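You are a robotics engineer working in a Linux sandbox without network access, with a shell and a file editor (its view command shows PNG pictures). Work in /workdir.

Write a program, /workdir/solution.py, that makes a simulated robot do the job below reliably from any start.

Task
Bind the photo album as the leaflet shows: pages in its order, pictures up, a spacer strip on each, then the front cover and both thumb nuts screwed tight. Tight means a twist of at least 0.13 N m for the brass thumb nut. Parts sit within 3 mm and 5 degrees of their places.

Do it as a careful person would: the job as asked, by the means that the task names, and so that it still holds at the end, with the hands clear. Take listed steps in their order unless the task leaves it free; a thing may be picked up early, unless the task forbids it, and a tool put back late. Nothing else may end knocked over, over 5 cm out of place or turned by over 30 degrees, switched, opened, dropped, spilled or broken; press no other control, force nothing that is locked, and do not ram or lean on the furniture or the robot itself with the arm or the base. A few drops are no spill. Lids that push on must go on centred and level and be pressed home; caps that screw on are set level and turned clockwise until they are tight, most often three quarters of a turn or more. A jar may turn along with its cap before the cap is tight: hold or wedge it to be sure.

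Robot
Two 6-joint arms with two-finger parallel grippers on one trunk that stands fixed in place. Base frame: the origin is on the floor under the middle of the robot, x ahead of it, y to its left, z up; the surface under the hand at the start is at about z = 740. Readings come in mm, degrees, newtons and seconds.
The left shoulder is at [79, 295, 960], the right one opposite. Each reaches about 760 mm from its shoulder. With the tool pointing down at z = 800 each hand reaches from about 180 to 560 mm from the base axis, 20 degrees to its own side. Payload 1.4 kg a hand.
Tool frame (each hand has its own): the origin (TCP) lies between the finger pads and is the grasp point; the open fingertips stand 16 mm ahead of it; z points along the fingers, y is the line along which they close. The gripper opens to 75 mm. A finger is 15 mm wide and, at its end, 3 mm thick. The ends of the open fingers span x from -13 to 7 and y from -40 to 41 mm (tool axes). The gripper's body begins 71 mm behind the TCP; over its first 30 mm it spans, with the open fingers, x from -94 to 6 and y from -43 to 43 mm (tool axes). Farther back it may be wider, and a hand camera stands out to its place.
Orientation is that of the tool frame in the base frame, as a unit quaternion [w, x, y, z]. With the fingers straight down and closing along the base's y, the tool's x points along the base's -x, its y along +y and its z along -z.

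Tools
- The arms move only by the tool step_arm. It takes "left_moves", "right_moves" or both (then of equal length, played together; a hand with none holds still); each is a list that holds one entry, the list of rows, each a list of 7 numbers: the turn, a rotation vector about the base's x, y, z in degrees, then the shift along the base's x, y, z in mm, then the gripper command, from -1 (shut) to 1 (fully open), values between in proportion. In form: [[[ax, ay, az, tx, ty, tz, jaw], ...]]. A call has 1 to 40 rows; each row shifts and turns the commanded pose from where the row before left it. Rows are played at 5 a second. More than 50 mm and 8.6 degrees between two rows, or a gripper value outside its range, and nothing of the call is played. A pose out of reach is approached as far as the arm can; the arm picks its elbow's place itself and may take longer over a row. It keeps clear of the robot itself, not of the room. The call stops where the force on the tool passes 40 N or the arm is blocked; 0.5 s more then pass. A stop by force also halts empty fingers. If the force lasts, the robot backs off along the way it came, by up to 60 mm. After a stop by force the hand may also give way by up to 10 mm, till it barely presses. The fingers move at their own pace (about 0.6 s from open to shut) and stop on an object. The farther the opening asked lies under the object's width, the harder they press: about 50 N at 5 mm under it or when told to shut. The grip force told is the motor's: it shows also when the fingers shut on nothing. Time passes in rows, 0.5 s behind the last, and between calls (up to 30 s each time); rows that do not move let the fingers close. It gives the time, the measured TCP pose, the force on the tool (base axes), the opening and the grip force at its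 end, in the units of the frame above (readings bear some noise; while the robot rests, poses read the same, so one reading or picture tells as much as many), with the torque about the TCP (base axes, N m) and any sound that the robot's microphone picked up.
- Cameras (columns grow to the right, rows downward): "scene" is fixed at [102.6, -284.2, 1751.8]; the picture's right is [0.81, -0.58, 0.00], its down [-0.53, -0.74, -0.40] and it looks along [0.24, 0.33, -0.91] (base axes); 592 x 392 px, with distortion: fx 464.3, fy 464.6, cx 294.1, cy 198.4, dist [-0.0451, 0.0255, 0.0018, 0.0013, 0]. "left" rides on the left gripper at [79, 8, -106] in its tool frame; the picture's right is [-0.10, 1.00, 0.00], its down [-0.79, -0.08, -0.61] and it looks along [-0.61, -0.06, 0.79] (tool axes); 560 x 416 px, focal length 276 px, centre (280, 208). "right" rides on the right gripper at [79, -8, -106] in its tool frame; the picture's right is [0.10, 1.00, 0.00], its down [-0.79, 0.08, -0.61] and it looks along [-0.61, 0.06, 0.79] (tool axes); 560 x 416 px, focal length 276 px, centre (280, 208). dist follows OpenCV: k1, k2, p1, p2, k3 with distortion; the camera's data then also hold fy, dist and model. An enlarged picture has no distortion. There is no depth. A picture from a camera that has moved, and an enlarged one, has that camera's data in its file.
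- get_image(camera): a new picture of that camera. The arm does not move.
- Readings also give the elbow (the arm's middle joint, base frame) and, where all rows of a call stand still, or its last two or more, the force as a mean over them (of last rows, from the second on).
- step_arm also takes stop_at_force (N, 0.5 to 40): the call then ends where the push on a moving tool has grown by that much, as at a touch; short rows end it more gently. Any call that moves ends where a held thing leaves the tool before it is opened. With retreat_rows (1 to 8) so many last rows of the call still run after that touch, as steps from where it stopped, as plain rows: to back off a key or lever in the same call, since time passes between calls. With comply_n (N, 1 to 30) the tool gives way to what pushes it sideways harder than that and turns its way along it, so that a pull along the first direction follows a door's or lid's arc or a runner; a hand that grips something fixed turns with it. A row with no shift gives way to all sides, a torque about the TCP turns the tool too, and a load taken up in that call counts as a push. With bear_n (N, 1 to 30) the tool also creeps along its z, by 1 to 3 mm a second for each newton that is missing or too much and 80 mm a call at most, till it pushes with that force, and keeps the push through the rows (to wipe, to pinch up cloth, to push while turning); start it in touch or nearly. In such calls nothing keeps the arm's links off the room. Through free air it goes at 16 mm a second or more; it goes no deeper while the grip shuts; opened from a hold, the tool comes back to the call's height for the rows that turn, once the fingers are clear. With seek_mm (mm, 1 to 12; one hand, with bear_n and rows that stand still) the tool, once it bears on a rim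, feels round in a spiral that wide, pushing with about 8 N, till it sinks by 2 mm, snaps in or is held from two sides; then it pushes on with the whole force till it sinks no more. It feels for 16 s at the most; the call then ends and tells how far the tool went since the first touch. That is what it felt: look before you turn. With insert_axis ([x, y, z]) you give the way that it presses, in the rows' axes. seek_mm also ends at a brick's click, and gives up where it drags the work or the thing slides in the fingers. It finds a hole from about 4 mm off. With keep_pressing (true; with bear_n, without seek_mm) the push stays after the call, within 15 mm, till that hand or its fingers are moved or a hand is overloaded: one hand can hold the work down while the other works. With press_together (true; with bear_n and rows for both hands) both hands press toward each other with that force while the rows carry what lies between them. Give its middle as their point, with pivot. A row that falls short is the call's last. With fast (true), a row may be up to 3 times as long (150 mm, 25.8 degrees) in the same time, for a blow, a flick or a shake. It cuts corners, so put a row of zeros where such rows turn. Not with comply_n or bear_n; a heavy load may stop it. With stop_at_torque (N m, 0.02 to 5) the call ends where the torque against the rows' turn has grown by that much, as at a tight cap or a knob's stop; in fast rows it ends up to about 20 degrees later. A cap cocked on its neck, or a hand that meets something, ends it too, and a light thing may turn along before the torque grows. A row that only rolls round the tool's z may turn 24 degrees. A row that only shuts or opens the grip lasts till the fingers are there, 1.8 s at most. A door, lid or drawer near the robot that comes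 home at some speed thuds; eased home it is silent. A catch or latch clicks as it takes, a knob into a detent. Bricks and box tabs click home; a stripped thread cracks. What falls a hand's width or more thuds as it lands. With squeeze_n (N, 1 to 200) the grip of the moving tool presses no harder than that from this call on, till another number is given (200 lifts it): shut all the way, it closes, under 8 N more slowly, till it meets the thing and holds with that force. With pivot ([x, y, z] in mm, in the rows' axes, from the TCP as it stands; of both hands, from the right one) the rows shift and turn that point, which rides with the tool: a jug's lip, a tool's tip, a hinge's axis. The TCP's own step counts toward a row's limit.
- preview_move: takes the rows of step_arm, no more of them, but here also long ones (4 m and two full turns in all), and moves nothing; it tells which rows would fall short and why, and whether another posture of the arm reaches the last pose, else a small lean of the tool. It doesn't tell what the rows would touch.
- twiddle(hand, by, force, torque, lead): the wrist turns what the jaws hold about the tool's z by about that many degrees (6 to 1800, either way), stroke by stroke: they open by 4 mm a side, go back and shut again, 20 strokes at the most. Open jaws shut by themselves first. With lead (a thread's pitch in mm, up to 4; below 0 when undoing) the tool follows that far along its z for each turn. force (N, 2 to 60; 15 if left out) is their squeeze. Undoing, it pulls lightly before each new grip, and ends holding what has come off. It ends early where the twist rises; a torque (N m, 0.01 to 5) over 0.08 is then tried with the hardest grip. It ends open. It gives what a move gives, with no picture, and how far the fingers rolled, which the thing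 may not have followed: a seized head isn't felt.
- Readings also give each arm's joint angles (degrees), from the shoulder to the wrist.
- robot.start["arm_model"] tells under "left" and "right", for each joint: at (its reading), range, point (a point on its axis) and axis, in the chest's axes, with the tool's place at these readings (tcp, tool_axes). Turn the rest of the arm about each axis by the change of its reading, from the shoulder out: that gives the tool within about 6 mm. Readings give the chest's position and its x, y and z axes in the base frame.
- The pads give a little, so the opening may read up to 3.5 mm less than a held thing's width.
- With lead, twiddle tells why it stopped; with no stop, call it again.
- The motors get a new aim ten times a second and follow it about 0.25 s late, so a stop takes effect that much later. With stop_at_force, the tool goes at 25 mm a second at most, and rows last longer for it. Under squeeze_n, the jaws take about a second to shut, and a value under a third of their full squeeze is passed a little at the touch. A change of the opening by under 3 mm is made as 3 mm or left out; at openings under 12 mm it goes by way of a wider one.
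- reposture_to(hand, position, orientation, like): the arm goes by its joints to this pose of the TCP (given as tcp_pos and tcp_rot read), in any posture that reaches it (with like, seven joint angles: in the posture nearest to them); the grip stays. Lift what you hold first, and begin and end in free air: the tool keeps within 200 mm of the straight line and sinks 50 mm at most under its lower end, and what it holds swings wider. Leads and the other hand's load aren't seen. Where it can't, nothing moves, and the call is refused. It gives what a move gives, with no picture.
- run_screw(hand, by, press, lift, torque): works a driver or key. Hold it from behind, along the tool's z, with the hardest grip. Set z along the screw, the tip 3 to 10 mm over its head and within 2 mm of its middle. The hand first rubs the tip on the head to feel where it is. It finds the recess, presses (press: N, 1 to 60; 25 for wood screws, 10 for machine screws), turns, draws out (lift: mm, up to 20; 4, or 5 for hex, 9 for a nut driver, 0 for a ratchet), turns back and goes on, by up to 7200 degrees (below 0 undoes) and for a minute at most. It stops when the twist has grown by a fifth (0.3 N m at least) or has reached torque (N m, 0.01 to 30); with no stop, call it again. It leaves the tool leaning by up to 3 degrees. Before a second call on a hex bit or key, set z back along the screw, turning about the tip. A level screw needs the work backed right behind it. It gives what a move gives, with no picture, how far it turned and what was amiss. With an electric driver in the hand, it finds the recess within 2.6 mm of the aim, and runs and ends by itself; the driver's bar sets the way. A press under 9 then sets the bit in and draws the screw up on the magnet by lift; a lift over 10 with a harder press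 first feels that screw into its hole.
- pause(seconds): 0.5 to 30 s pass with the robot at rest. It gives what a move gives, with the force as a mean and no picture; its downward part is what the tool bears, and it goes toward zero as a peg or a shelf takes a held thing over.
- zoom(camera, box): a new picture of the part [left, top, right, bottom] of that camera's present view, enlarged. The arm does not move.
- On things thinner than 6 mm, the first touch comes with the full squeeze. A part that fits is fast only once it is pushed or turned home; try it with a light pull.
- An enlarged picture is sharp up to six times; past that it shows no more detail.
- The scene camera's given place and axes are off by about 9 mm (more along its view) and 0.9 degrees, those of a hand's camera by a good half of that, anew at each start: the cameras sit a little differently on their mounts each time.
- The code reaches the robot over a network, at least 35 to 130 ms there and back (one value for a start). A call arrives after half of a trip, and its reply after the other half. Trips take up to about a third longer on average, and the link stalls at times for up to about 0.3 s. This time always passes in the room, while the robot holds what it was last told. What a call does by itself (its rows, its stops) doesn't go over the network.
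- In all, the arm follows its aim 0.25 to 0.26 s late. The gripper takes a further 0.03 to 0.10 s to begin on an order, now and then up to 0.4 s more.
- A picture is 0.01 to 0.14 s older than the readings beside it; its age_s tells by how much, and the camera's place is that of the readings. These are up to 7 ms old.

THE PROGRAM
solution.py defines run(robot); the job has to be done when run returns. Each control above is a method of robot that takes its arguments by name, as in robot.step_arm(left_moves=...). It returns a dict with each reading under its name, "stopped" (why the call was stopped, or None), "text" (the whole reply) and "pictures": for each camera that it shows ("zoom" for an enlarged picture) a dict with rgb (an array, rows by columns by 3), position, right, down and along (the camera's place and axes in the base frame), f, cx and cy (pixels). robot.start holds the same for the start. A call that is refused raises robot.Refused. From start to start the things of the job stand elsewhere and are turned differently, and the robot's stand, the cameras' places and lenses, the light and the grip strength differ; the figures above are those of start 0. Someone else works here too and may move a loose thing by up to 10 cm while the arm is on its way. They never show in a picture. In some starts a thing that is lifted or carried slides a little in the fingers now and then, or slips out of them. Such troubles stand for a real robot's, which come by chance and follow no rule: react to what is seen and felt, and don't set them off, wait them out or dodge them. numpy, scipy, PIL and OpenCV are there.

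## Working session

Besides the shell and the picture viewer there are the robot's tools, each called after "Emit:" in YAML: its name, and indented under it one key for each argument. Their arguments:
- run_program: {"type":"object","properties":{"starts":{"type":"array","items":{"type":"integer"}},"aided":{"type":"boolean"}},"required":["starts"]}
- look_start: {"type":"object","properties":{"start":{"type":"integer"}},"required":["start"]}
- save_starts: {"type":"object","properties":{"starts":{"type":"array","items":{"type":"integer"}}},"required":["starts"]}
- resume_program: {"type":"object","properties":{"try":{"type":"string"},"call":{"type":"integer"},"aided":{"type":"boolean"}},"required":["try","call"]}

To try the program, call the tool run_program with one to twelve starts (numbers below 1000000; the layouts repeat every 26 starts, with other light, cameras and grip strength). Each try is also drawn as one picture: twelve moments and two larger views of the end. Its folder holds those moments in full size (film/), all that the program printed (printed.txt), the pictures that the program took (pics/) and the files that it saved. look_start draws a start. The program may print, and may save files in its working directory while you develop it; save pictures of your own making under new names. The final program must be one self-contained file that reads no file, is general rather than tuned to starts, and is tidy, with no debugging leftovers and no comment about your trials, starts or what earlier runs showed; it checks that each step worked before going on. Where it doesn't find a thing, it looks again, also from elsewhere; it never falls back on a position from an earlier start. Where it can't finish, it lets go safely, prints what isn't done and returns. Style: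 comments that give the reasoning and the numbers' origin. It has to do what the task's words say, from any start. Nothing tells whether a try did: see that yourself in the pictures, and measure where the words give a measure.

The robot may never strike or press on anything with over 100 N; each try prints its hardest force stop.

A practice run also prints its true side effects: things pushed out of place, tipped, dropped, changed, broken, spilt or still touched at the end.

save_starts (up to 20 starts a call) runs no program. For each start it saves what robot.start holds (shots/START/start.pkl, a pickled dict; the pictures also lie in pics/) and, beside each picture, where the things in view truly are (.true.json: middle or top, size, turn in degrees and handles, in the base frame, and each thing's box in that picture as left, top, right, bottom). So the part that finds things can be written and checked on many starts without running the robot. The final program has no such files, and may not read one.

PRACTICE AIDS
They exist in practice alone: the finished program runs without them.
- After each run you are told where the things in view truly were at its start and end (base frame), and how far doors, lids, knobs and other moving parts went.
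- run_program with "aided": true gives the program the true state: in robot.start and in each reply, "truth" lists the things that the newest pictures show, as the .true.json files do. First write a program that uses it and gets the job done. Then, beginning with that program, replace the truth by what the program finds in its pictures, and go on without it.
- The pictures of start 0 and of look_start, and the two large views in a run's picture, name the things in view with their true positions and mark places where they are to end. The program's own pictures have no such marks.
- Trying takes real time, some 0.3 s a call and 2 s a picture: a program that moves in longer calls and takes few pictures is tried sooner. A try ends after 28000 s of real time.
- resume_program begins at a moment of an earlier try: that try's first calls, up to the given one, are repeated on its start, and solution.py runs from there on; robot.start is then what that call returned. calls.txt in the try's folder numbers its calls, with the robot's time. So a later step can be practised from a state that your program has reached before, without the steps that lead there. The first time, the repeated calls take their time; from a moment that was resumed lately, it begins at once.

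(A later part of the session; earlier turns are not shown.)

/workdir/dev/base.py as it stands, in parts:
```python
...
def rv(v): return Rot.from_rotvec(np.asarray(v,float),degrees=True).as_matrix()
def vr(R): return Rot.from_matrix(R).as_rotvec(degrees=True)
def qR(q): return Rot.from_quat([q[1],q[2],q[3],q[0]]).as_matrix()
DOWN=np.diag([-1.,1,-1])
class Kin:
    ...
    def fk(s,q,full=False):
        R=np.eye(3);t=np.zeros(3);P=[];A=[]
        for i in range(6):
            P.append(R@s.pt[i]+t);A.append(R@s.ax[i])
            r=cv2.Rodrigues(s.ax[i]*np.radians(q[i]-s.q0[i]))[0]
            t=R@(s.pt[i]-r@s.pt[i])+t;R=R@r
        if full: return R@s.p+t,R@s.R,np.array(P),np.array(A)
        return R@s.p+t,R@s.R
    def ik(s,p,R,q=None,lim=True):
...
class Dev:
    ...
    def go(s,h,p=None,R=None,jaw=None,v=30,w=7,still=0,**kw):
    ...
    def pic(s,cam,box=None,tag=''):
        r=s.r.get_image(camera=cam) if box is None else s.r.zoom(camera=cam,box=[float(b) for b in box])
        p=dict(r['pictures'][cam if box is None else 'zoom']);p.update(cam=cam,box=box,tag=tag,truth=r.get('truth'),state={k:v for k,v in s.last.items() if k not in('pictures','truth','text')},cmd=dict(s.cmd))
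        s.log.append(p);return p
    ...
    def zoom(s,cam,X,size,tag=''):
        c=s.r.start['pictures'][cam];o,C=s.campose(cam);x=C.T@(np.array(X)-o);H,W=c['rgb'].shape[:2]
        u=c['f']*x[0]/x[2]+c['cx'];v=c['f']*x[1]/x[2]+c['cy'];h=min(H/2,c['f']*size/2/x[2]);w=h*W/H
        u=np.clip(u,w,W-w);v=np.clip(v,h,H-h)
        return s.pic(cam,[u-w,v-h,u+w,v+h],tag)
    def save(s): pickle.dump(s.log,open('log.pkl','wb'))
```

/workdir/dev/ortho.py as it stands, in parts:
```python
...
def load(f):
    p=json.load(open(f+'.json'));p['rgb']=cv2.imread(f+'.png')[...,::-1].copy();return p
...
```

View /workdir/v/a.png

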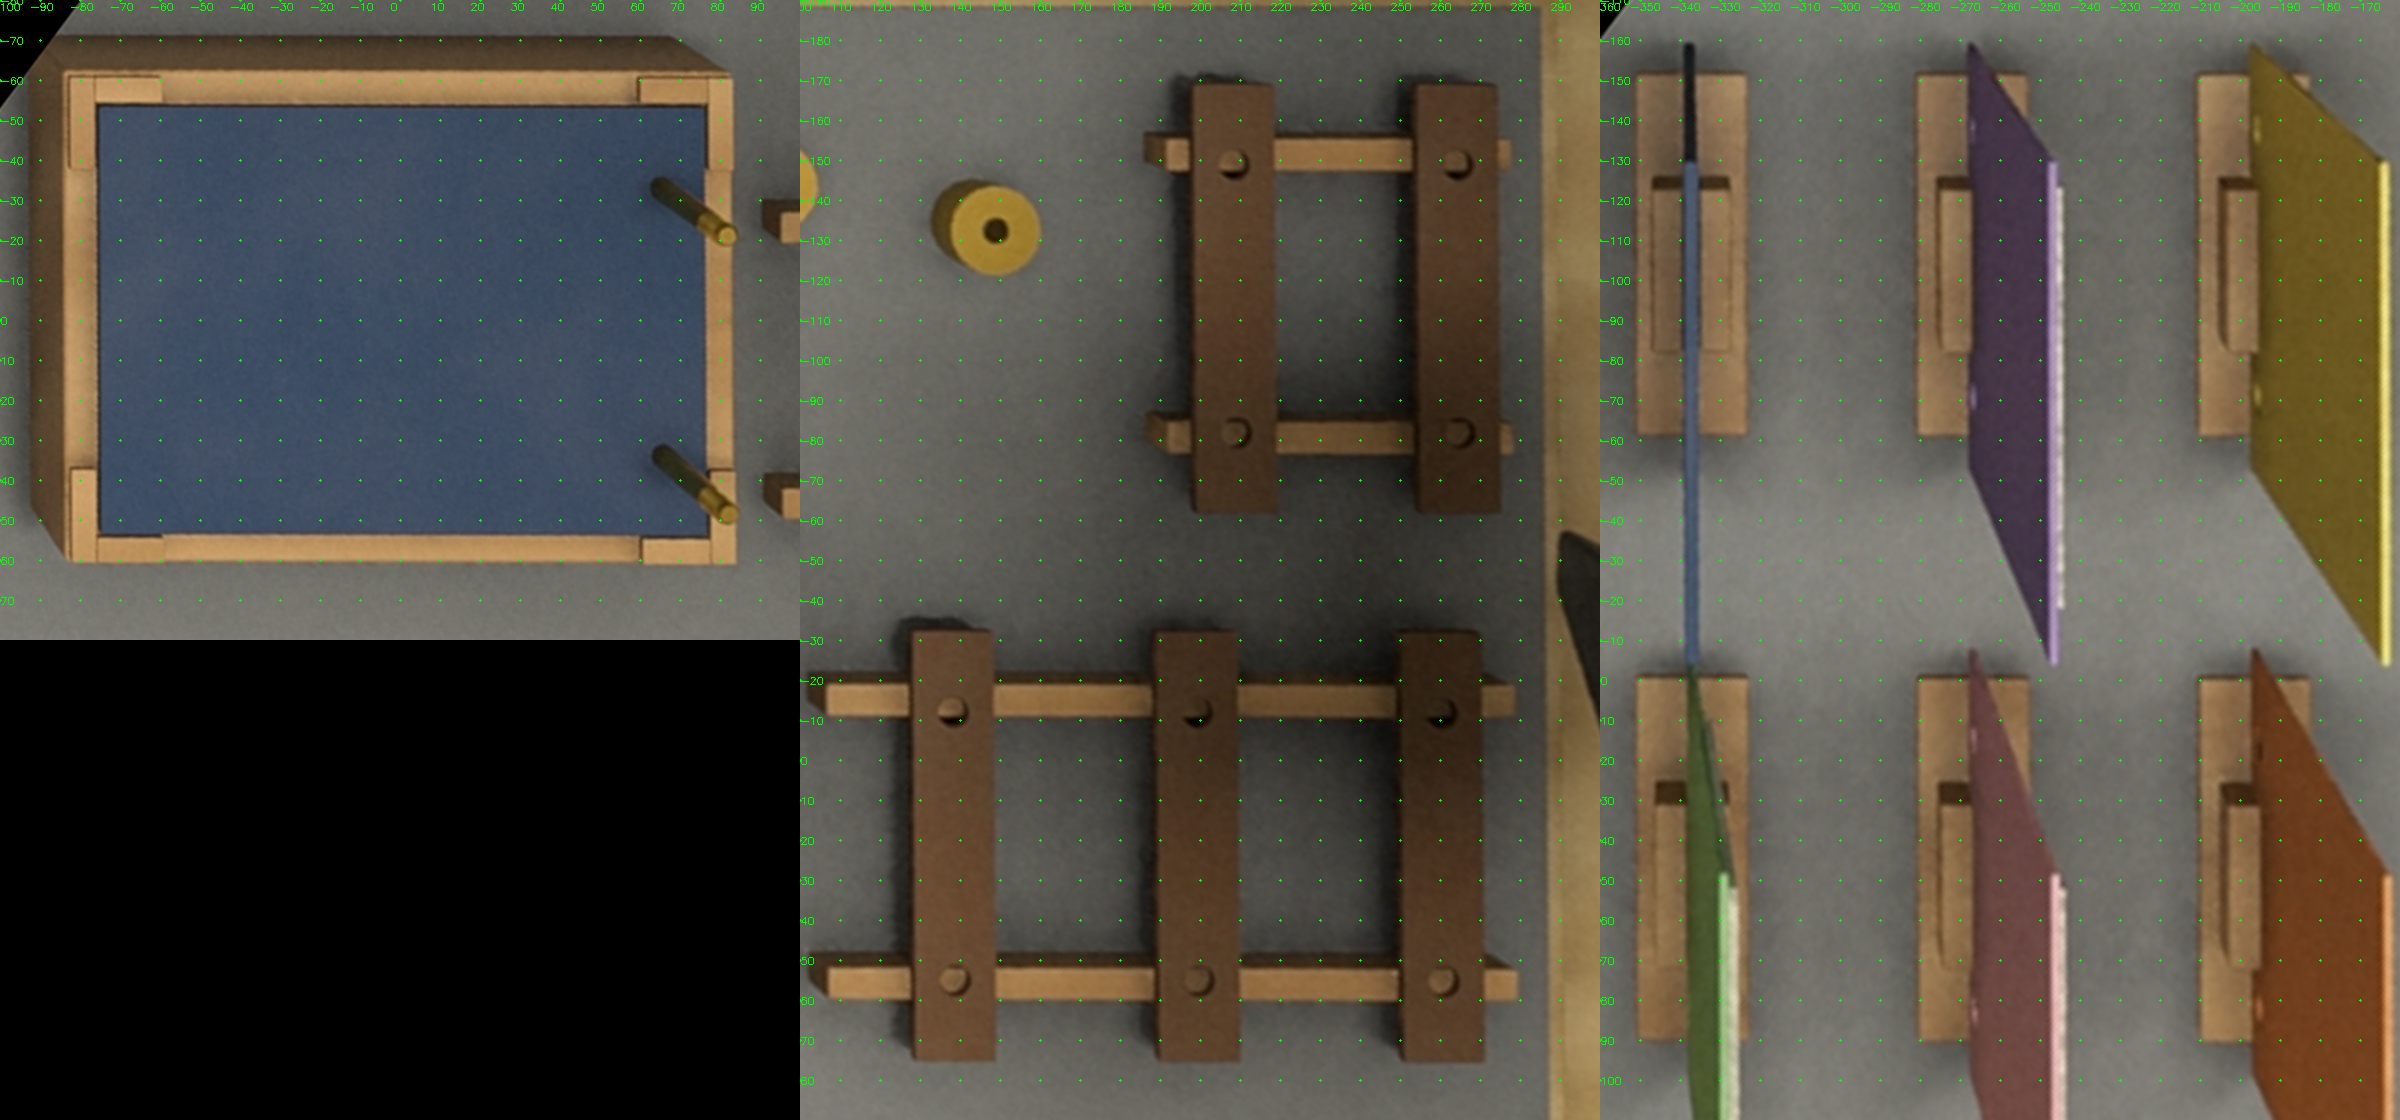

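```bash
cd /workdir/dev; cat > t.py <<'E'
from base import *
S=[pickle.load(open(f'../shots/{s}/start.pkl','rb')) for s in range(26)]
rows=[]
for h in('left','right'):
    for d in S[:8]:
        c=d['pictures'][h];R=qR(d[h+'_tcp_rot']);p=np.array(d[h+'_tcp_pos'])
        print(h,R.T@(c['position']-p),vr(R.T@np.array([c['right'],c['down'],c['along']]).T),c['f'],c['cx'],c['cy'],c.get('dist'))
    m=np.mean([d['pictures'][h]['rgb'] for d in S],0).astype('u1')
    rows.append(np.hstack([m]+[S[i]['pictures'][h]['rgb'] for i in (5,9,25)]))
cv2.imwrite('../v/a.png',np.vstack(rows)[...,::-1])
for h in('left','right'):
  for d in S[:5]:
    k=Kin(d,h);p,R,P,A=k.fk(np.array([0,0,90,90-0,90,0.]),True);print(p,vr(R@DOWN.T),P.ravel(),A.ravel().round(3))
E
python3 t.py
```

```text
left [  79.73    7.09 -106.91] [-28.41 -31.44  91.74] 276.3 280.0 208.0 None
left [  79.16    7.84 -106.43] [-28.43 -31.52  91.87] 276.3 280.0 208.0 None
left [  79.38    8.07 -106.88] [-28.43 -31.43  91.76] 276.3 280.0 208.0 None
left [  79.37    7.36 -106.66] [-28.49 -31.19  91.7 ] 276.3 280.0 208.0 None
left [  80.01    7.46 -106.59] [-28.42 -31.4   91.86] 276.3 280.0 208.0 None
left [  79.55    7.47 -106.77] [-28.34 -31.39  91.69] 276.3 280.0 208.0 None
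left [  79.94    7.52 -106.38] [-28.47 -31.45  91.87] 276.3 280.0 208.0 None
left [  79.1     8.07 -106.82] [-28.48 -31.29  91.75] 276.3 280.0 208.0 None
right [  79.87   -8.14 -105.77] [-30.52 -27.77  81.01] 276.3 280.0 208.0 None
right [  79.51   -8.33 -106.19] [-30.53 -27.7   81.28] 276.3 280.0 208.0 None
right [  78.99   -7.18 -106.18] [-30.48 -27.83  81.03] 276.3 280.0 208.0 None
right [  79.94   -8.01 -105.82] [-30.6  -27.67  81.02] 276.3 280.0 208.0 None
right [  79.76   -8.39 -105.97] [-30.59 -27.66  81.17] 276.3 280.0 208.0 None
right [  79.79   -7.92 -105.93] [-30.47 -27.7   81.06] 276.3 280.0 208.0 None
right [  80.13   -8.43 -105.67] [-30.7  -27.83  81.11] 276.3 280.0 208.0 None
right [  79.21   -7.62 -105.81] [-30.6  -27.69  81.06] 276.3 280.0 208.0 None
[ 280.83  299.88 1043.59] [-0.   -0.01 -0.  ] [  59.8   299.9   919.     79.76  299.84  959.9    79.83  299.89 1223.89  324.81  299.88 1283.94  364.28  299.89 1209.96  324.81  299.88 1174.64] [ 0.  0. -1.  0.  1.  0.  0.  1. -0.  0.  1. -0.  1. -0.  0. -0.  0.  1.]
[ 281.14  300.   1043.72] [-0. -0. -0.] [  60.1   300.    919.1    80.1   300.01  960.     80.04  299.97 1224.02  325.12  299.97 1284.    364.62  299.92 1210.06  325.13  299.98 1174.69] [ 0.  0. -1.  0.  1.  0.  0.  1. -0.  0.  1. -0.  1. -0.  0. -0.  0.  1.]
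[ 280.98  300.35 1043.62] [ 0.   -0.01 -0.  ] [  60.    300.3   919.     80.02  300.24  959.9    79.95  300.27 1223.88  325.01  300.3  1283.9   364.49  300.29 1209.96  324.94  300.29 1174.6 ] [ 0.  0. -1. -0.  1.  0. -0.  1. -0. -0.  1. -0.  1.  0.  0. -0. -0.  1.]
[ 280.89  300.1  1043.76] [ 0. -0. -0.] [  59.9   300.1   919.2    79.93  300.12  960.1    79.94  300.05 1224.05  324.93  300.09 1284.08  364.44  300.12 1210.08  324.9   300.04 1174.77] [ 0.  0. -1.  0.  1.  0.  0.  1. -0.  0.  1. -0.  1. -0.  0. -0. -0.  1.]
[ 280.92  299.96 1043.89] [-0.  0. -0.] [  59.9   300.    919.3    79.86  300.01  960.2    79.92  299.95 1224.21  324.88  299.95 1284.18  364.41  299.97 1210.19  324.87  299.96 1174.88] [ 0.  0. -1. -0.  1.  0. -0.  1.  0. -0.  1.  0.  1.  0. -0.  0.  0.  1.]
[ 280.77 -300.13 1043.66] [-0.   -0.01 -0.01] [  59.8  -300.1   919.     79.84 -300.09  959.9    79.77 -300.11 1223.93  324.75 -300.05 1283.95  364.26 -300.07 1209.92  324.84 -300.13 1174.65] [ 0.  0.  1.  0.  1.  0.  0.  1. -0.  0.  1.  0. -1.  0. -0.  0. -0. -1.]
[ 281.14 -300.01 1043.7 ] [-0.   -0.01 -0.01] [  60.1  -300.    919.1    80.09 -299.96  960.     80.08 -299.95 1223.97  325.1  -299.98 1283.99  364.62 -300.03 1210.02  325.12 -300.06 1174.68] [ 0.  0.  1.  0.  1.  0.  0.  1. -0.  0.  1. -0. -1.  0. -0.  0. -0. -1.]
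[ 281.03 -299.66 1043.6 ] [ 0.   -0.01  0.  ] [  60.   -299.7   919.     79.95 -299.67  959.9    79.97 -299.73 1223.94  324.97 -299.69 1283.89  364.52 -299.69 1209.95  324.98 -299.66 1174.59] [ 0.  0.  1. -0.  1.  0. -0.  1.  0. -0.  1. -0. -1. -0. -0.  0.  0. -1.]
[ 280.92 -299.88 1043.88] [-0. -0. -0.] [  59.9  -299.9   919.2    79.92 -299.89  960.1    79.89 -299.85 1224.05  324.94 -299.9  1284.09  364.42 -299.86 1210.11  324.91 -299.84 1174.79] [ 0.  0.  1. -0.  1.  0. -0.  1.  0. -0.  1.  0. -1. -0. -0.  0. -0. -1.]
[ 280.91 -300.05 1043.92] [-0.01  0.    0.  ] [  59.9  -300.    919.3    79.89 -300.    960.2    79.93 -299.91 1224.22  324.9  -300.02 1284.17  364.4  -300.02 1210.2   324.9  -299.99 1174.86] [ 0.  0.  1.  0.  1.  0.  0.  1. -0.  0.  1.  0. -1.  0.  0. -0. -0. -1.]
```

View /workdir/v/a.png

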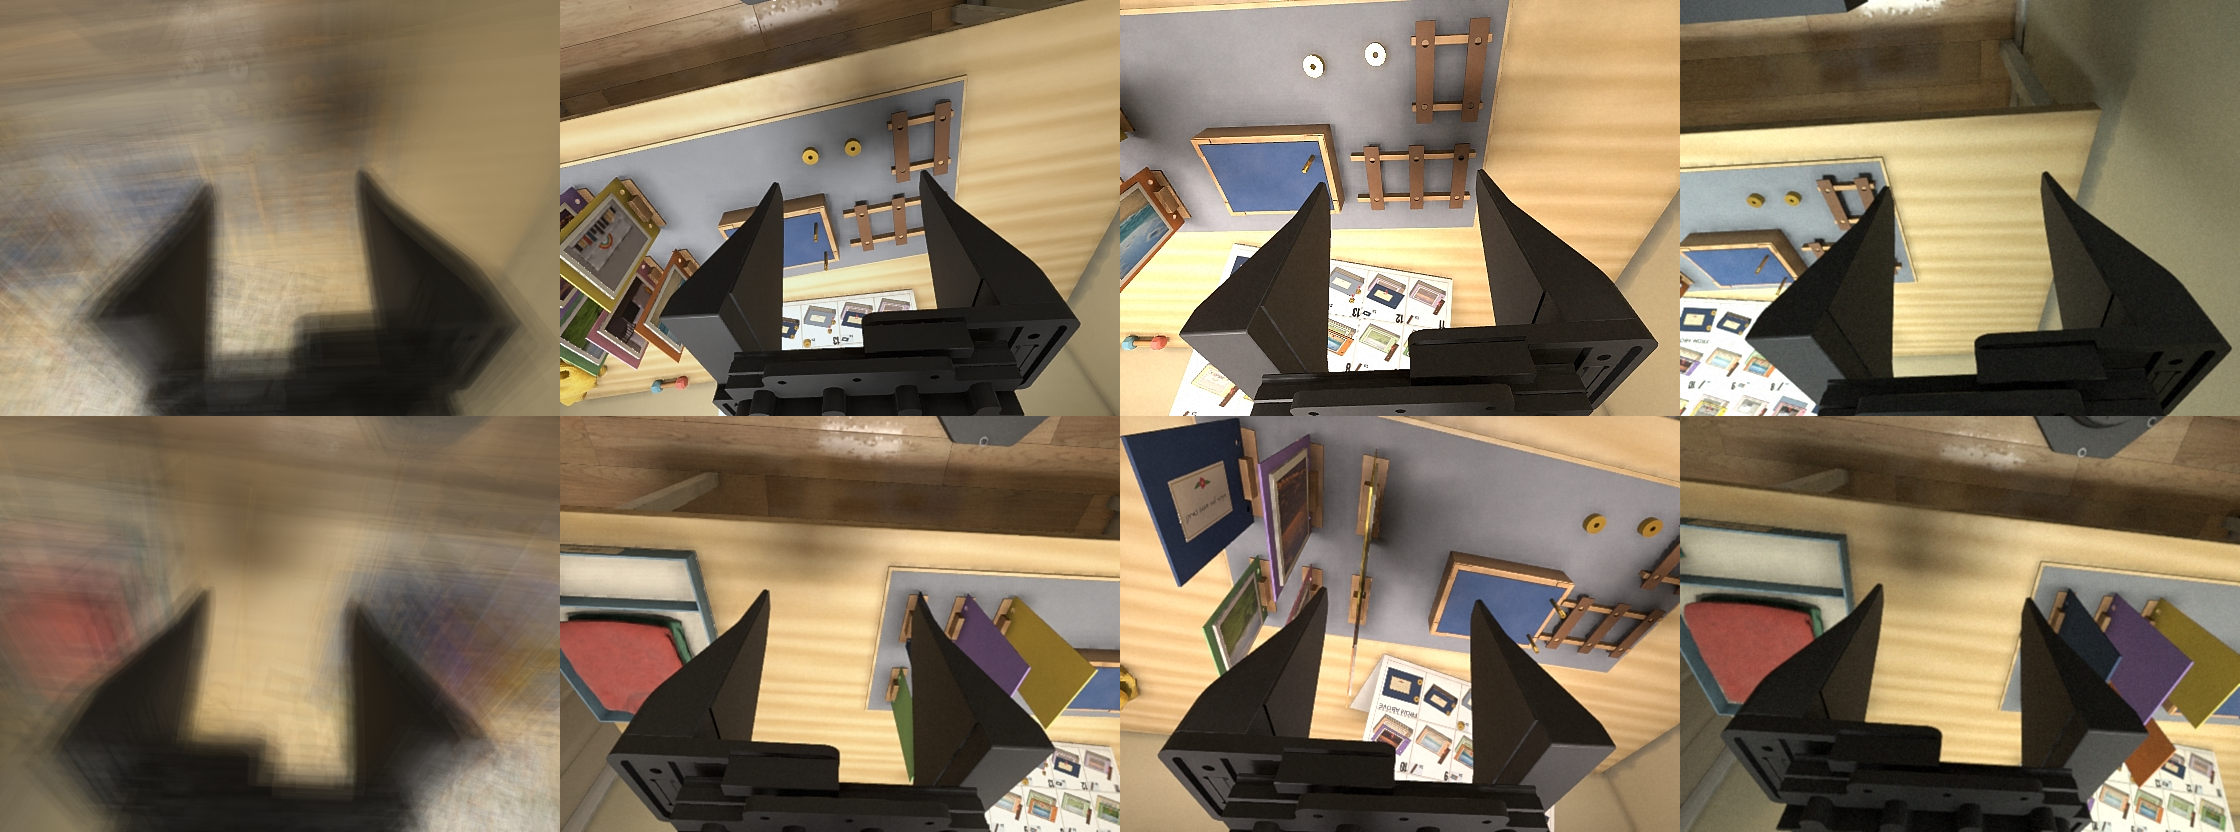

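```bash
cd /workdir; cat > solution.py <<'E'
import sys; sys.path.insert(0,'/workdir/dev')
from base import *
def run(robot):
    d=Dev(robot)
    t=[x for x in robot.start['truth'] if x['name']=='album front cover'][0]['centre']
    A=np.array([t[0]+105,t[1]+335,0]);print(A)
    K={h:Kin(robot.start,h) for h in('left','right')}
    rng=np.random.default_rng(1)
    d.go('left',[250,480,1000],DOWN);d.go('right',[250,-520,1000],DOWN)
    d.pic('scene')
    for X,s in(([0,0,780],190),([-50,200,760],280),([-30,-260,800],330),([0,64,800],110)): d.zoom('scene',A+X,s)
    for h in('left','right'):
        n=0
        while n<22:
            if h=='left':
                p=A+[rng.uniform(-150,-20),rng.uniform(20,230),rng.uniform(860,980)]
                R=rv([0,0,rng.uniform(-70,40)])@rv([rng.uniform(-25,15),rng.uniform(-20,10),0])@DOWN
            else:
                p=A+[rng.uniform(-150,-20),rng.uniform(-280,-20),rng.uniform(960,1010)]
                R=rv([0,0,rng.uniform(-30,70)])@rv([rng.uniform(-10,45),rng.uniform(-20,10),0])@DOWN
            q,e=K[h].ik(p,R,d.q(h))
            if e>1 or q[3]>86:continue
            n+=1
            d.go(h,p,R,still=2);d.pic(h)['qc']=q
            if n%4==0:
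                for k in range(3):
                    q=q+rng.uniform(-1.5,1.5,6);d.go(h,*K[h].fk(q),still=1);d.pic(h)['qc']=q
        d.go(h,d.cmd[h][0]*[1,1,0]+[0,0,1000]);d.go(h,[250,480 if h=='left' else -520,1000],DOWN)
    for p in d.log:p['A']=A
    d.save()
E
```

```text
(no output)
```

Emit:
run_program:
  starts: [0,4,7]
  aided: true

```text
start 0: the program ran to its end; ended at 158 s after 159 calls; force stops 0; side effects: none; picture: runs/005_start0/film.png
truly, at the start (base frame, mm): pink album page middle [480.0, -216.0, 826.0], turned 90.0 degrees; brown spacer strip middle [455.0, 300.0, 760.0], turned -90.0 degrees; yellow album page middle [330.0, -146.0, 826.0], turned 90.0 degrees; brown spacer strip middle [455.0, 240.0, 760.0], turned -90.0 degrees; green album page middle [480.0, -286.0, 826.0], turned 90.0 degrees; brown spacer strip middle [455.0, 180.0, 760.0], turned -90.0 degrees; orange album page middle [480.0, -146.0, 826.0], turned 90.0 degrees; brown spacer strip middle [320.0, 305.0, 760.0], turned -90.0 degrees; purple album page middle [330.0, -216.0, 826.0], turned 90.0 degrees; brown spacer strip middle [320.0, 250.0, 760.0], turned -90.0 degrees; album front cover middle [330.0, -290.0, 826.0], turned -51.0 degrees; brass thumb nut middle [304.0, 193.0, 752.0], turned 75.0 degrees; brass thumb nut middle [293.0, 138.0, 752.0], turned -109.0 degrees; album back cover middle [435.0, 45.0, 802.0], turned -90.0 degrees; bookbinding project board middle [405.0, 0.0, 762.0], turned -90.0 degrees; keepsake box middle [415.0, -735.0, 755.0], turned -90.0 degrees
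truly, at the end (base frame, mm): pink album page middle [480.0, -216.0, 826.0], turned 90.0 degrees; brown spacer strip middle [455.0, 300.0, 760.0], turned -90.0 degrees; yellow album page middle [330.0, -146.0, 826.0], turned 90.0 degrees; brown spacer strip middle [455.0, 240.0, 760.0], turned -90.0 degrees; green album page middle [480.0, -286.0, 826.0], turned 90.0 degrees; brown spacer strip middle [455.0, 180.0, 760.0], turned -90.0 degrees; orange album page middle [480.0, -146.0, 826.0], turned 90.0 degrees; brown spacer strip middle [320.0, 305.0, 760.0], turned -90.0 degrees; purple album page middle [330.0, -216.0, 826.0], turned 90.0 degrees; brown spacer strip middle [320.0, 250.0, 760.0], turned -90.0 degrees; album front cover middle [330.0, -290.0, 826.0], turned -51.0 degrees; brass thumb nut middle [304.0, 193.0, 752.0], turned 75.0 degrees; brass thumb nut middle [293.0, 138.0, 752.0], turned -109.0 degrees; keepsake box middle [415.0, -735.0, 755.0], turned -90.0 degrees; folded red t-shirt middle [450.0, -737.0, 775.0], turned -89.0 degrees; folded green t-shirt middle [458.0, -736.0, 754.0], turned -91.0 degrees
[435.  45.   0.]

start 4: the program ran to its end; ended at 157 s after 159 calls; force stops 0; side effects: none; picture: runs/005_start4/film.png
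truly, at the start (base frame, mm): pink album page middle [530.0, -216.0, 826.0], turned 90.0 degrees; brown spacer strip middle [505.0, 300.0, 760.0], turned -90.0 degrees; yellow album page middle [380.0, -146.0, 826.0], turned 90.0 degrees; brown spacer strip middle [505.0, 240.0, 760.0], turned -90.0 degrees; green album page middle [530.0, -286.0, 826.0], turned 90.0 degrees; brown spacer strip middle [505.0, 180.0, 760.0], turned -90.0 degrees; orange album page middle [530.0, -146.0, 826.0], turned 90.0 degrees; brown spacer strip middle [370.0, 305.0, 760.0], turned -90.0 degrees; purple album page middle [380.0, -216.0, 826.0], turned 90.0 degrees; brown spacer strip middle [370.0, 250.0, 760.0], turned -90.0 degrees; album front cover middle [380.0, -290.0, 826.0], turned -48.0 degrees; brass thumb nut middle [355.0, 185.0, 752.0], turned 90.0 degrees; brass thumb nut middle [373.0, 125.0, 752.0], turned 110.0 degrees; album back cover middle [485.0, 45.0, 802.0], turned -90.0 degrees; bookbinding project board middle [455.0, 0.0, 762.0], turned -90.0 degrees; keepsake box middle [465.0, -735.0, 755.0], turned -90.0 degrees
truly, at the end (base frame, mm): pink album page middle [530.0, -216.0, 826.0], turned 90.0 degrees; brown spacer strip middle [505.0, 300.0, 760.0], turned -90.0 degrees; yellow album page middle [380.0, -146.0, 826.0], turned 90.0 degrees; brown spacer strip middle [505.0, 240.0, 760.0], turned -90.0 degrees; green album page middle [530.0, -286.0, 826.0], turned 90.0 degrees; brown spacer strip middle [505.0, 180.0, 760.0], turned -90.0 degrees; orange album page middle [530.0, -146.0, 826.0], turned 90.0 degrees; brown spacer strip middle [370.0, 305.0, 760.0], turned -90.0 degrees; purple album page middle [380.0, -216.0, 826.0],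 turned 90.0 degrees; brown spacer strip middle [370.0, 250.0, 760.0], turned -90.0 degrees; album front cover middle [380.0, -290.0, 826.0], turned -48.0 degrees; brass thumb nut middle [355.0, 185.0, 752.0], turned 90.0 degrees; brass thumb nut middle [373.0, 125.0, 752.0], turned 110.0 degrees; keepsake box middle [465.0, -735.0, 755.0], turned -90.0 degrees; folded red t-shirt middle [500.0, -737.0, 775.0], turned -89.0 degrees; toy cube middle [327.0, -835.0, 761.0], turned -78.0 degrees
[485.  45.   0.]

start 7: the program ran to its end; ended at 159 s after 159 calls; force stops 0; side effects: none; picture: runs/005_start7/film.png
truly, at the start (base frame, mm): pink album page middle [580.0, -265.0, 826.0], turned 90.0 degrees; brown spacer strip middle [555.0, 250.0, 760.0], turned -90.0 degrees; yellow album page middle [430.0, -196.0, 826.0], turned 90.0 degrees; brown spacer strip middle [555.0, 190.0, 760.0], turned -90.0 degrees; green album page middle [580.0, -335.0, 826.0], turned 90.0 degrees; brown spacer strip middle [555.0, 130.0, 760.0], turned -90.0 degrees; orange album page middle [580.0, -195.0, 826.0], turned 90.0 degrees; brown spacer strip middle [420.0, 255.0, 760.0], turned -90.0 degrees; purple album page middle [430.0, -266.0, 826.0], turned 90.0 degrees; brown spacer strip middle [420.0, 200.0, 760.0], turned -90.0 degrees; album front cover middle [430.0, -340.0, 826.0], turned -50.0 degrees; brass thumb nut middle [406.0, 115.0, 752.0], turned -75.0 degrees; brass thumb nut middle [405.0, 75.0, 752.0], turned 90.0 degrees
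truly, at the end (base frame, mm): pink album page middle [580.0, -265.0, 826.0], turned 90.0 degrees; brown spacer strip middle [555.0, 250.0, 760.0], turned -90.0 degrees; yellow album page middle [430.0, -196.0, 826.0], turned 90.0 degrees; brown spacer strip middle [555.0, 190.0, 760.0], turned -90.0 degrees; green album page middle [580.0, -335.0, 826.0], turned 90.0 degrees; brown spacer strip middle [555.0, 130.0, 760.0], turned -90.0 degrees; orange album page middle [580.0, -195.0, 826.0], turned 90.0 degrees; brown spacer strip middle [420.0, 255.0, 760.0], turned -90.0 degrees; purple album page middle [430.0, -266.0, 826.0], turned 90.0 degrees; brown spacer strip middle [420.0, 200.0, 760.0], turned -90.0 degrees; album front cover middle [430.0, -340.0, 826.0], turned -50.0 degrees; brass thumb nut middle [406.0, 115.0, 752.0], turned -75.0 degrees; brass thumb nut middle [405.0, 75.0, 752.0], turned 90.0 degrees
[535.  -5.   0.]
```

```bash
cd /workdir; mkdir -p src; cat > src/a_geom.py <<'E'
import itertools

import cv2
import numpy as np
from scipy.optimize import least_squares
from scipy.spatial.transform import Rotation


# ---------------------------------------------------------------- rigid motions
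# Poses are 4 x 4 matrices in mm; angles are in degrees throughout.

def turn(v):
    return cv2.Rodrigues(np.radians(np.asarray(v, float)))[0]


def turn_of(R):
    return Rotation.from_matrix(R[:3, :3]).as_rotvec(degrees=True)


def pose(p=(0, 0, 0), R=None):
    T = np.eye(4)
    T[:3, 3] = p
    if R is not None:
        T[:3, :3] = R[:3, :3]
    return T


def inv(T):
    return pose(-T[:3, :3].T @ T[:3, 3], T[:3, :3].T)


def apply(T, X):
    return np.asarray(X, float) @ T[:3, :3].T + T[:3, 3]


def motion(d, pivot):
    """The shift d[:3] together with the turn d[3:] about the pivot."""
    R = turn(d[3:])
    return pose(np.asarray(d[:3]) + pivot - R @ pivot, R)


def gap(A, B):
    """Shift and turn that lead from pose B to pose A."""
    return np.r_[A[:3, 3] - B[:3, 3], turn_of(A[:3, :3] @ B[:3, :3].T)]


def norm(v):
    return np.linalg.norm(v, axis=-1)


def unit(v):
    v = np.asarray(v, float)
    return v / np.maximum(norm(v), 1e-9)[..., None]


DOWN = np.diag([-1.0, 1.0, -1.0])       # tool axes with the fingers straight down

E
cat > dev/vis0.py <<'E'
import sys; sys.path.insert(0,'/workdir/src')
from a_geom import *
import pickle
np.set_printoptions(precision=2,suppress=True,linewidth=170)
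COLOURS=dict(table=(225,195,135),mat=(135,135,135),wood=(215,170,115),blue=(75,98,145),brown=(115,78,53),pink=(200,125,140),yellow=(190,165,42),green=(90,150,68),orange=(195,103,37),purple=(115,78,152),white=(220,216,200),brass=(200,160,50),navy=(40,55,90),label=(215,195,160))
def feature(rgb):
    l=np.log(np.asarray(rgb,float)+12)
    return l@MIX
MIX=np.array([[.3,2.,1.],[.5,-2.,1.],[.2,0,-2.]],np.float32)
class Body:
    def __init__(s,T=None): s.T=np.eye(4) if T is None else T; s.boxes=[]; s.holes=[]; s.rods=[]
    def box(s,x,y,z,colour):
        s.boxes.append((np.array([min(x),min(y),min(z)],float),np.array([max(x),max(y),max(z)],float),feature(COLOURS[colour])));return s
D0=dict(matx0=-186,matx1=126,maty0=-381,maty1=291,matz=747,jx=60,jy=82,bix=53.5,biy=75.5,box=60,boy=82,blx=38,bly=59,bz=785,r0=105,r1=275,r2=190,r3=275,rw=4,rs=35,kx=45,ky=14,cx=20,cy0=1.5,cy1=9.5,cz=767,hole=4,post=3,pz=813,py=64,px=33,top=822,topr=2.1,phx=45,phy0=-63,phy1=47,phz=4.5,pt=2,lean=2.6)
def build(D):
    g=type('g',(),D)
    b=Body().box((-190,130),(-385,295),(740,746),'table').box((g.matx0,g.matx1),(g.maty0,g.maty1),(746,g.matz),'mat').box((-g.jx,g.jx),(-g.jy,g.jy),(g.matz,782),'wood')
    for i in(-1,1):
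        for j in(-1,1):
            b.box((i*g.bix,i*g.box),(j*g.bly,j*g.biy),(782,g.bz),'wood').box((i*g.blx,i*g.box),(j*g.biy,j*g.boy),(782,g.bz),'wood')
        b.box((20+i*g.rs-g.rw,20+i*g.rs+g.rw),(g.r0,g.r1),(g.matz,759),'wood').box((-115+i*g.rs-g.rw,-115+i*g.rs+g.rw),(g.r2,g.r3),(g.matz,759),'wood')
    out=[b]
    for (x,y),c in zip(itertools.product((45,-105),(-195,-265,-335)),('orange','pink','green','yellow','purple','navy')):
        b.box((x-g.kx,x+g.kx),(y-g.ky,y+g.ky),(g.matz,751),'wood')
        e=.5*(c=='navy')
        for j in(-1,1):b.box((x-g.cx,x+g.cx),(y+j*(g.cy0+e),y+j*(g.cy1+e)),(751,g.cz),'wood')
        t=3 if c=='navy' else g.pt
        p=Body(pose((x,y,759),turn([-90-(g.lean if c!='navy' else 0),0,0]))@pose((0,-67,-t/2))).box((-53,53),(-75,75),(0,t),c)
        if c!='navy':p.box((-g.phx,g.phx),(g.phy0,g.phy1),(t,g.phz),'white')
        p.holes=[(i*g.px,g.py,g.hole) for i in(-1,1)];out.append(p)
    p=Body().box((-53,53),(-75,75),(782,785),'blue')
    p.rods=[(i*g.px,g.py,786,g.pz,g.post,g.top,g.topr) for i in(-1,1)];out.append(p)
    for x,y in((20,135),(20,195),(20,255),(-115,205),(-115,260)):
        p=Body(pose((x,y,759))).box((-53,53),(-10,10),(0,3),'brown');p.holes=[(i*g.px,0,g.hole) for i in(-1,1)];out.append(p)
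    return out
class Picture:
    def __init__(s,d,T,mask=None):
        s.rgb=d['rgb'];s.f=d['f'];s.c=np.array([d['cx'],d['cy']])-.5;s.T=T;s.size=np.array(s.rgb.shape[1::-1]);s.mask=np.zeros(s.rgb.shape[:2],np.uint8) if mask is None else mask;s._g={}
    def project(s,X):
        x=(X-s.T[:3,3])@s.T[:3,:3];return s.f*x[...,:2]/np.maximum(x[...,2:],1e-3)+s.c
    def rays(s,u): return unit(np.concatenate([(u-s.c)/s.f,np.ones(u.shape[:-1]+(1,))],-1)@s.T[:3,:3].T)
    def slopes(s,sig):
        if sig not in s._g:
            I=s.rgb.astype(np.float32);B=cv2.GaussianBlur(I,(0,0),sig);L=cv2.GaussianBlur(I,(0,0),3*sig+3)+12
            s._g[sig]=[(cv2.Sobel(B,-1,a,1-a)*(2.5*np.hypot(sig,1)/8)/L).astype(np.float32)@MIX for a in(1,0)]
        return s._g[sig]
    def strength(s,u,n,e,sig):
        u=u.astype(np.float32)
        gx,gy=(cv2.remap(g,u[...,0],u[...,1],cv2.INTER_LINEAR) for g in s.slopes(sig))
        g=gx*n[:,None,:1]+gy*n[:,None,1:]
        hue=norm(e[:,1:])>.3
        return np.where(hue[:,None],np.maximum(0,(g[...,1:]*unit(e[:,1:])[:,None]).sum(-1)*.6+.8*abs(g[...,0])),abs(g[...,0]))
def cast(bodies,o,d):
    best=np.full(len(d),1e5);col=np.tile(feature(COLOURS['table']),(len(d),1))
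    for b in bodies:
        ob=apply(inv(b.T),o);db=d@b.T[:3,:3];db=np.where(abs(db)<1e-9,1e-9,db)
        for k,(lo,hi,c) in enumerate(b.boxes):
            t0=(lo-ob)/db;t1=(hi-ob)/db;a=np.minimum(t0,t1).max(1);z=np.maximum(t0,t1).min(1)
            hit=(a<z)&(a>0)&(a<best)
            if k==0:
                for x,y,r in b.holes: hit&=np.maximum(*(norm(ob[:2]+t[:,None]*db[:,:2]-(x,y)) for t in(a,z)))>r
            best[hit]=a[hit];col[hit]=c
    return best,col
def outline(b,eye,step,count=None):
    """points, tangents in body frame"""
    o=apply(inv(b.T),eye);X=[];D=[]
    def line(p,q):
        n=max(1,int(norm(q-p)/step));X.append(p+(q-p)*((np.arange(n)+.5)/n)[:,None]);D.append(np.tile(unit(q-p),(n,1)))
    def ring(x,y,z,r,n=16):
        a=np.arange(n)*2*np.pi/n;X.append(np.c_[x+r*np.cos(a),y+r*np.sin(a),a*0+z]);D.append(np.c_[-np.sin(a),np.cos(a),a*0])
    for lo,hi,c in b.boxes:
        front=np.array([o<lo,o>hi]);lh=np.array([lo,hi])
        for k,i,j in itertools.product(range(3),(0,1),(0,1)):
            a,e=(k+1)%3,(k+2)%3
            if (front[i,a] or front[j,e]) and hi[k]-lo[k]>5:
                p=lo.copy();p[a]=lh[i,a];p[e]=lh[j,e];q=p.copy();q[k]=hi[k];line(p,q)
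    for x,y,r in b.holes:
        for z in(b.boxes[0][0][2],b.boxes[0][1][2]):ring(x,y,z,r)
    for x,y,z0,z1,r,top,rt in b.rods:
        v=unit(o[:2]-(x,y))
        for sg in(-1,1):
            p=np.array([x-sg*r*v[1],y+sg*r*v[0],z0]);line(p,np.r_[p[:2],z1])
        ring(x,y,top,rt,10)
    return np.vstack(X),np.vstack(D)
def samples(pic,moving,others,step):
    o=pic.T[:3,3];X=[];D=[]
    for b in moving:
        x,d=outline(b,o,step);X.append(apply(b.T,x));D.append(d@b.T[:3,:3].T)
    X=np.vstack(X);D=np.vstack(D);u=pic.project(X);ix=np.flatnonzero(((u>3)&(u<pic.size-4)).all(1))
    ix=ix[pic.mask[u[ix,1].astype(int),u[ix,0].astype(int)]==0];X,D,u=X[ix],D[ix],u[ix]
    t=unit(pic.project(X+.1*D)-u);n=np.c_[-t[:,1],t[:,0]]
    dist,col=cast(moving+others,o,pic.rays(np.vstack([u,u+.7*n,u-.7*n])));N=len(u)
    ok=dist[:N]>norm(X-o)-.3
    return X[ok],n[ok].astype(np.float32),(col[N:2*N]-col[2*N:])[ok].astype(np.float32),ix[ok]
def jac(pic,X,pivot):
    u=pic.project(X);return u,np.stack([(pic.project(apply(motion(.01*e,pivot),X))-u)/.01 for e in np.eye(6)],-1)
def search(pic,S,pivot,L,rng):
    X,n,e,_=S;k=rng.permutation(np.flatnonzero(norm(e[:,1:])>.3))[:300];X,n,e=X[k],n[k],e[k]
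    u,J=jac(pic,X,pivot);spread=np.sqrt(((J@L)**2).sum((1,2)).mean()/2)
    # whiten so that later rounds shrink most where the picture is most sensitive
    w,V=np.linalg.eigh(np.einsum('nai,naj->ij',J@L,J@L)/len(X));w=np.sqrt(np.maximum(w,1e-9))
    P=rng.normal(size=(3000,6));P[0]=0
    for sig in(5,3,3,2,1.2):
        if sig>max(spread,2):continue
        sc=np.minimum(pic.strength(u[:,None]+np.einsum('nai,ki->nka',J@L,P,optimize=True),n,e,sig),.6).mean(0)-.002*(P**2).sum(1)
        top=P[np.argsort(-sc)[:25]]
        P=np.vstack([top,np.repeat(top,50,0)+(rng.normal(size=(1250,6))*np.minimum(.6,.7*sig/w))@V.T])
    return L@top[0]
def measure(pic,S,u,reach,sig=1.2):
    X,n,e,_=S;s=np.arange(-reach-1,reach+1.5,1.)
    g=pic.strength(u[:,None]+s[None,:,None]*n[:,None],n,e,sig)
    a,b,c=g[:,:-2],g[:,1:-1],g[:,2:];peak=(b>=a)&(b>c)&(b>.1)
    return s[1:-1]+.5*(a-c)/np.minimum(a-2*b+c,-1e-6),np.where(peak,np.minimum(b,.6)/.6,0)*np.where(norm(e[:,1:])>.3,1,.4)[:,None]
def locate(pic,bodies,pivot,L,coarse=True):
    rng=np.random.default_rng(0);T0=pic.T.copy();d=np.zeros(6);step=max(2,7*(T0[2,3]-770)/pic.f)
    if coarse:d=search(pic,samples(pic,bodies,[],step),pivot,L,rng)
    W=np.linalg.inv(L@L.T)
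    for scales in((4,3,2,1.5),(1.5,1,.8,.8)):
        pic.T=inv(motion(d,pivot))@T0;S=samples(pic,bodies,[],step);u,J=jac(pic,S[0],pivot);A=np.einsum('na,nai->ni',S[1],J)
        at,st=measure(pic,S,u,int(scales[0]*2+1));x=np.zeros(6);ar=np.arange(len(u))
        for sc in scales:
            for _ in range(3):
                r=at-(A@x)[:,None];w=st/(1+(r/sc)**2)**2;k=w.argmax(1);w=w[ar,k]
                H=(A.T*w)@A+W;x=np.linalg.solve(H,(A.T*w)@at[ar,k]-W@d)
        M=motion(d,pivot)@motion(x,pivot);d=np.r_[apply(M,pivot)-pivot,turn_of(M)]
    pic.T=inv(M)@T0;r=at[ar,k]-A@x;hue=norm(S[2][:,1:])>.3
    return dict(q=((abs(r)<1.2)&(w>0))[hue].mean(),n=hue.sum(),S=S,r=r,w=w,A=A,d=d)
def draw(pic,res,S=2):
    im=cv2.resize(pic.rgb,None,fx=S,fy=S,interpolation=cv2.INTER_CUBIC)
    for u,r,w in zip(pic.project(res['S'][0]),res['r'],res['w']):cv2.circle(im,tuple(np.round(((u+.5)*S-.5)*8).astype(int)),10,(0,255,0) if abs(r)<1.2 and w>0 else(255,0,0),-1,cv2.LINE_AA,3)
    return im
def mk(p):
    T=pose(p['position']-p['A'],Rotation.from_matrix(np.array([p['right'],p['down'],p['along']]).T).as_matrix());pic=Picture(p,T)
    if p['cam']!='scene':
        for P in([(215,165),(225,340),(350,320),(340,165),(370,160),(540,320),(480,416),(60,416),(45,330),(190,170)],):cv2.fillPoly(pic.mask,[np.array(P)],1)
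    return pic
if __name__=='__main__':
    import time
    for s in(0,4,7):
        Lg=pickle.load(open(f'../runs/005_start{s}/log.pkl','rb'));ims=[];t0=time.time();out=[]
        for i,p in enumerate(Lg):
            if i==0:out.append(None);continue
            pic=mk(p)
            if p['cam']=='scene':res=locate(pic,build(D0),pic.T[:3,3].copy(),np.diag([6,6,9,.7,.7,.7]))
            else:res=locate(pic,build(D0),pic.T[:3,3].copy(),np.diag([8,8,8,3,3,3.]))
            out.append((pic.T,res['q'],res['n']))
            if i in(1,2,7,20,50,60):ims.append(cv2.resize(draw(pic,res),(660,490),interpolation=cv2.INTER_AREA))
        print(s,time.time()-t0,np.array([o[1] for o in out[1:]]))
        pickle.dump(out,open(f'../runs/005_start{s}/fit.pkl','wb'))
        cv2.imwrite(f'../v/f{s}.png',np.vstack([np.hstack(ims[:3]),np.hstack(ims[3:])])[...,::-1])
E
cd dev; OMP_NUM_THREADS=1 python3 vis0.py
```

```text
0 20.473170042037964 [0.83 0.81 0.92 0.54 0.9  0.94 0.95 0.94 0.94 0.93 0.92 0.91 0.96 0.9  0.87 0.85 0.85 0.86 0.93 0.9  0.93 0.93 0.92 0.92 0.93 0.9  0.91 0.92 0.93 0.93 0.92 0.93 0.96
 0.87 0.88 0.95 0.94 0.94 0.93 0.88 0.92 0.89 0.87 0.83 0.83 0.82 0.81 0.83 0.75 0.84 0.89 0.85 0.87 0.86 0.8  0.83 0.88 0.86 0.86 0.87 0.85 0.86 0.85 0.89 0.86 0.89
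 0.83 0.81 0.82 0.81 0.87 0.86 0.87 0.89 0.89 0.89 0.84 0.82]
4 19.91556215286255 [0.67 0.89 0.87 0.67 0.87 0.85 0.88 0.83 0.86 0.85 0.85 0.81 0.91 0.9  0.84 0.85 0.86 0.85 0.85 0.92 0.86 0.85 0.86 0.87 0.87 0.89 0.84 0.86 0.91 0.91 0.92 0.91 0.84
 0.86 0.82 0.91 0.88 0.91 0.88 0.9  0.69 0.84 0.87 0.88 0.9  0.89 0.91 0.89 0.91 0.87 0.88 0.89 0.91 0.89 0.9  0.88 0.85 0.87 0.79 0.82 0.83 0.81 0.89 0.88 0.87 0.87
 0.88 0.86 0.85 0.89 0.87 0.89 0.87 0.86 0.88 0.88 0.9  0.89]
7 19.32487463951111 [0.81 0.92 0.92 0.66 0.91 0.94 0.92 0.89 0.94 0.97 0.97 0.94 0.97 0.93 0.93 0.93 0.94 0.93 0.9  0.92 0.94 0.92 0.94 0.92 0.93 0.89 0.85 0.94 0.93 0.92 0.89 0.88 0.92
 0.84 0.92 0.86 0.88 0.9  0.9  0.9  0.94 0.83 0.79 0.87 0.85 0.87 0.86 0.86 0.86 0.79 0.82 0.9  0.89 0.89 0.9  0.82 0.84 0.87 0.87 0.86 0.86 0.88 0.85 0.9  0.84 0.88
 0.87 0.9  0.89 0.87 0.85 0.86 0.87 0.87 0.86 0.85 0.84 0.85]
```

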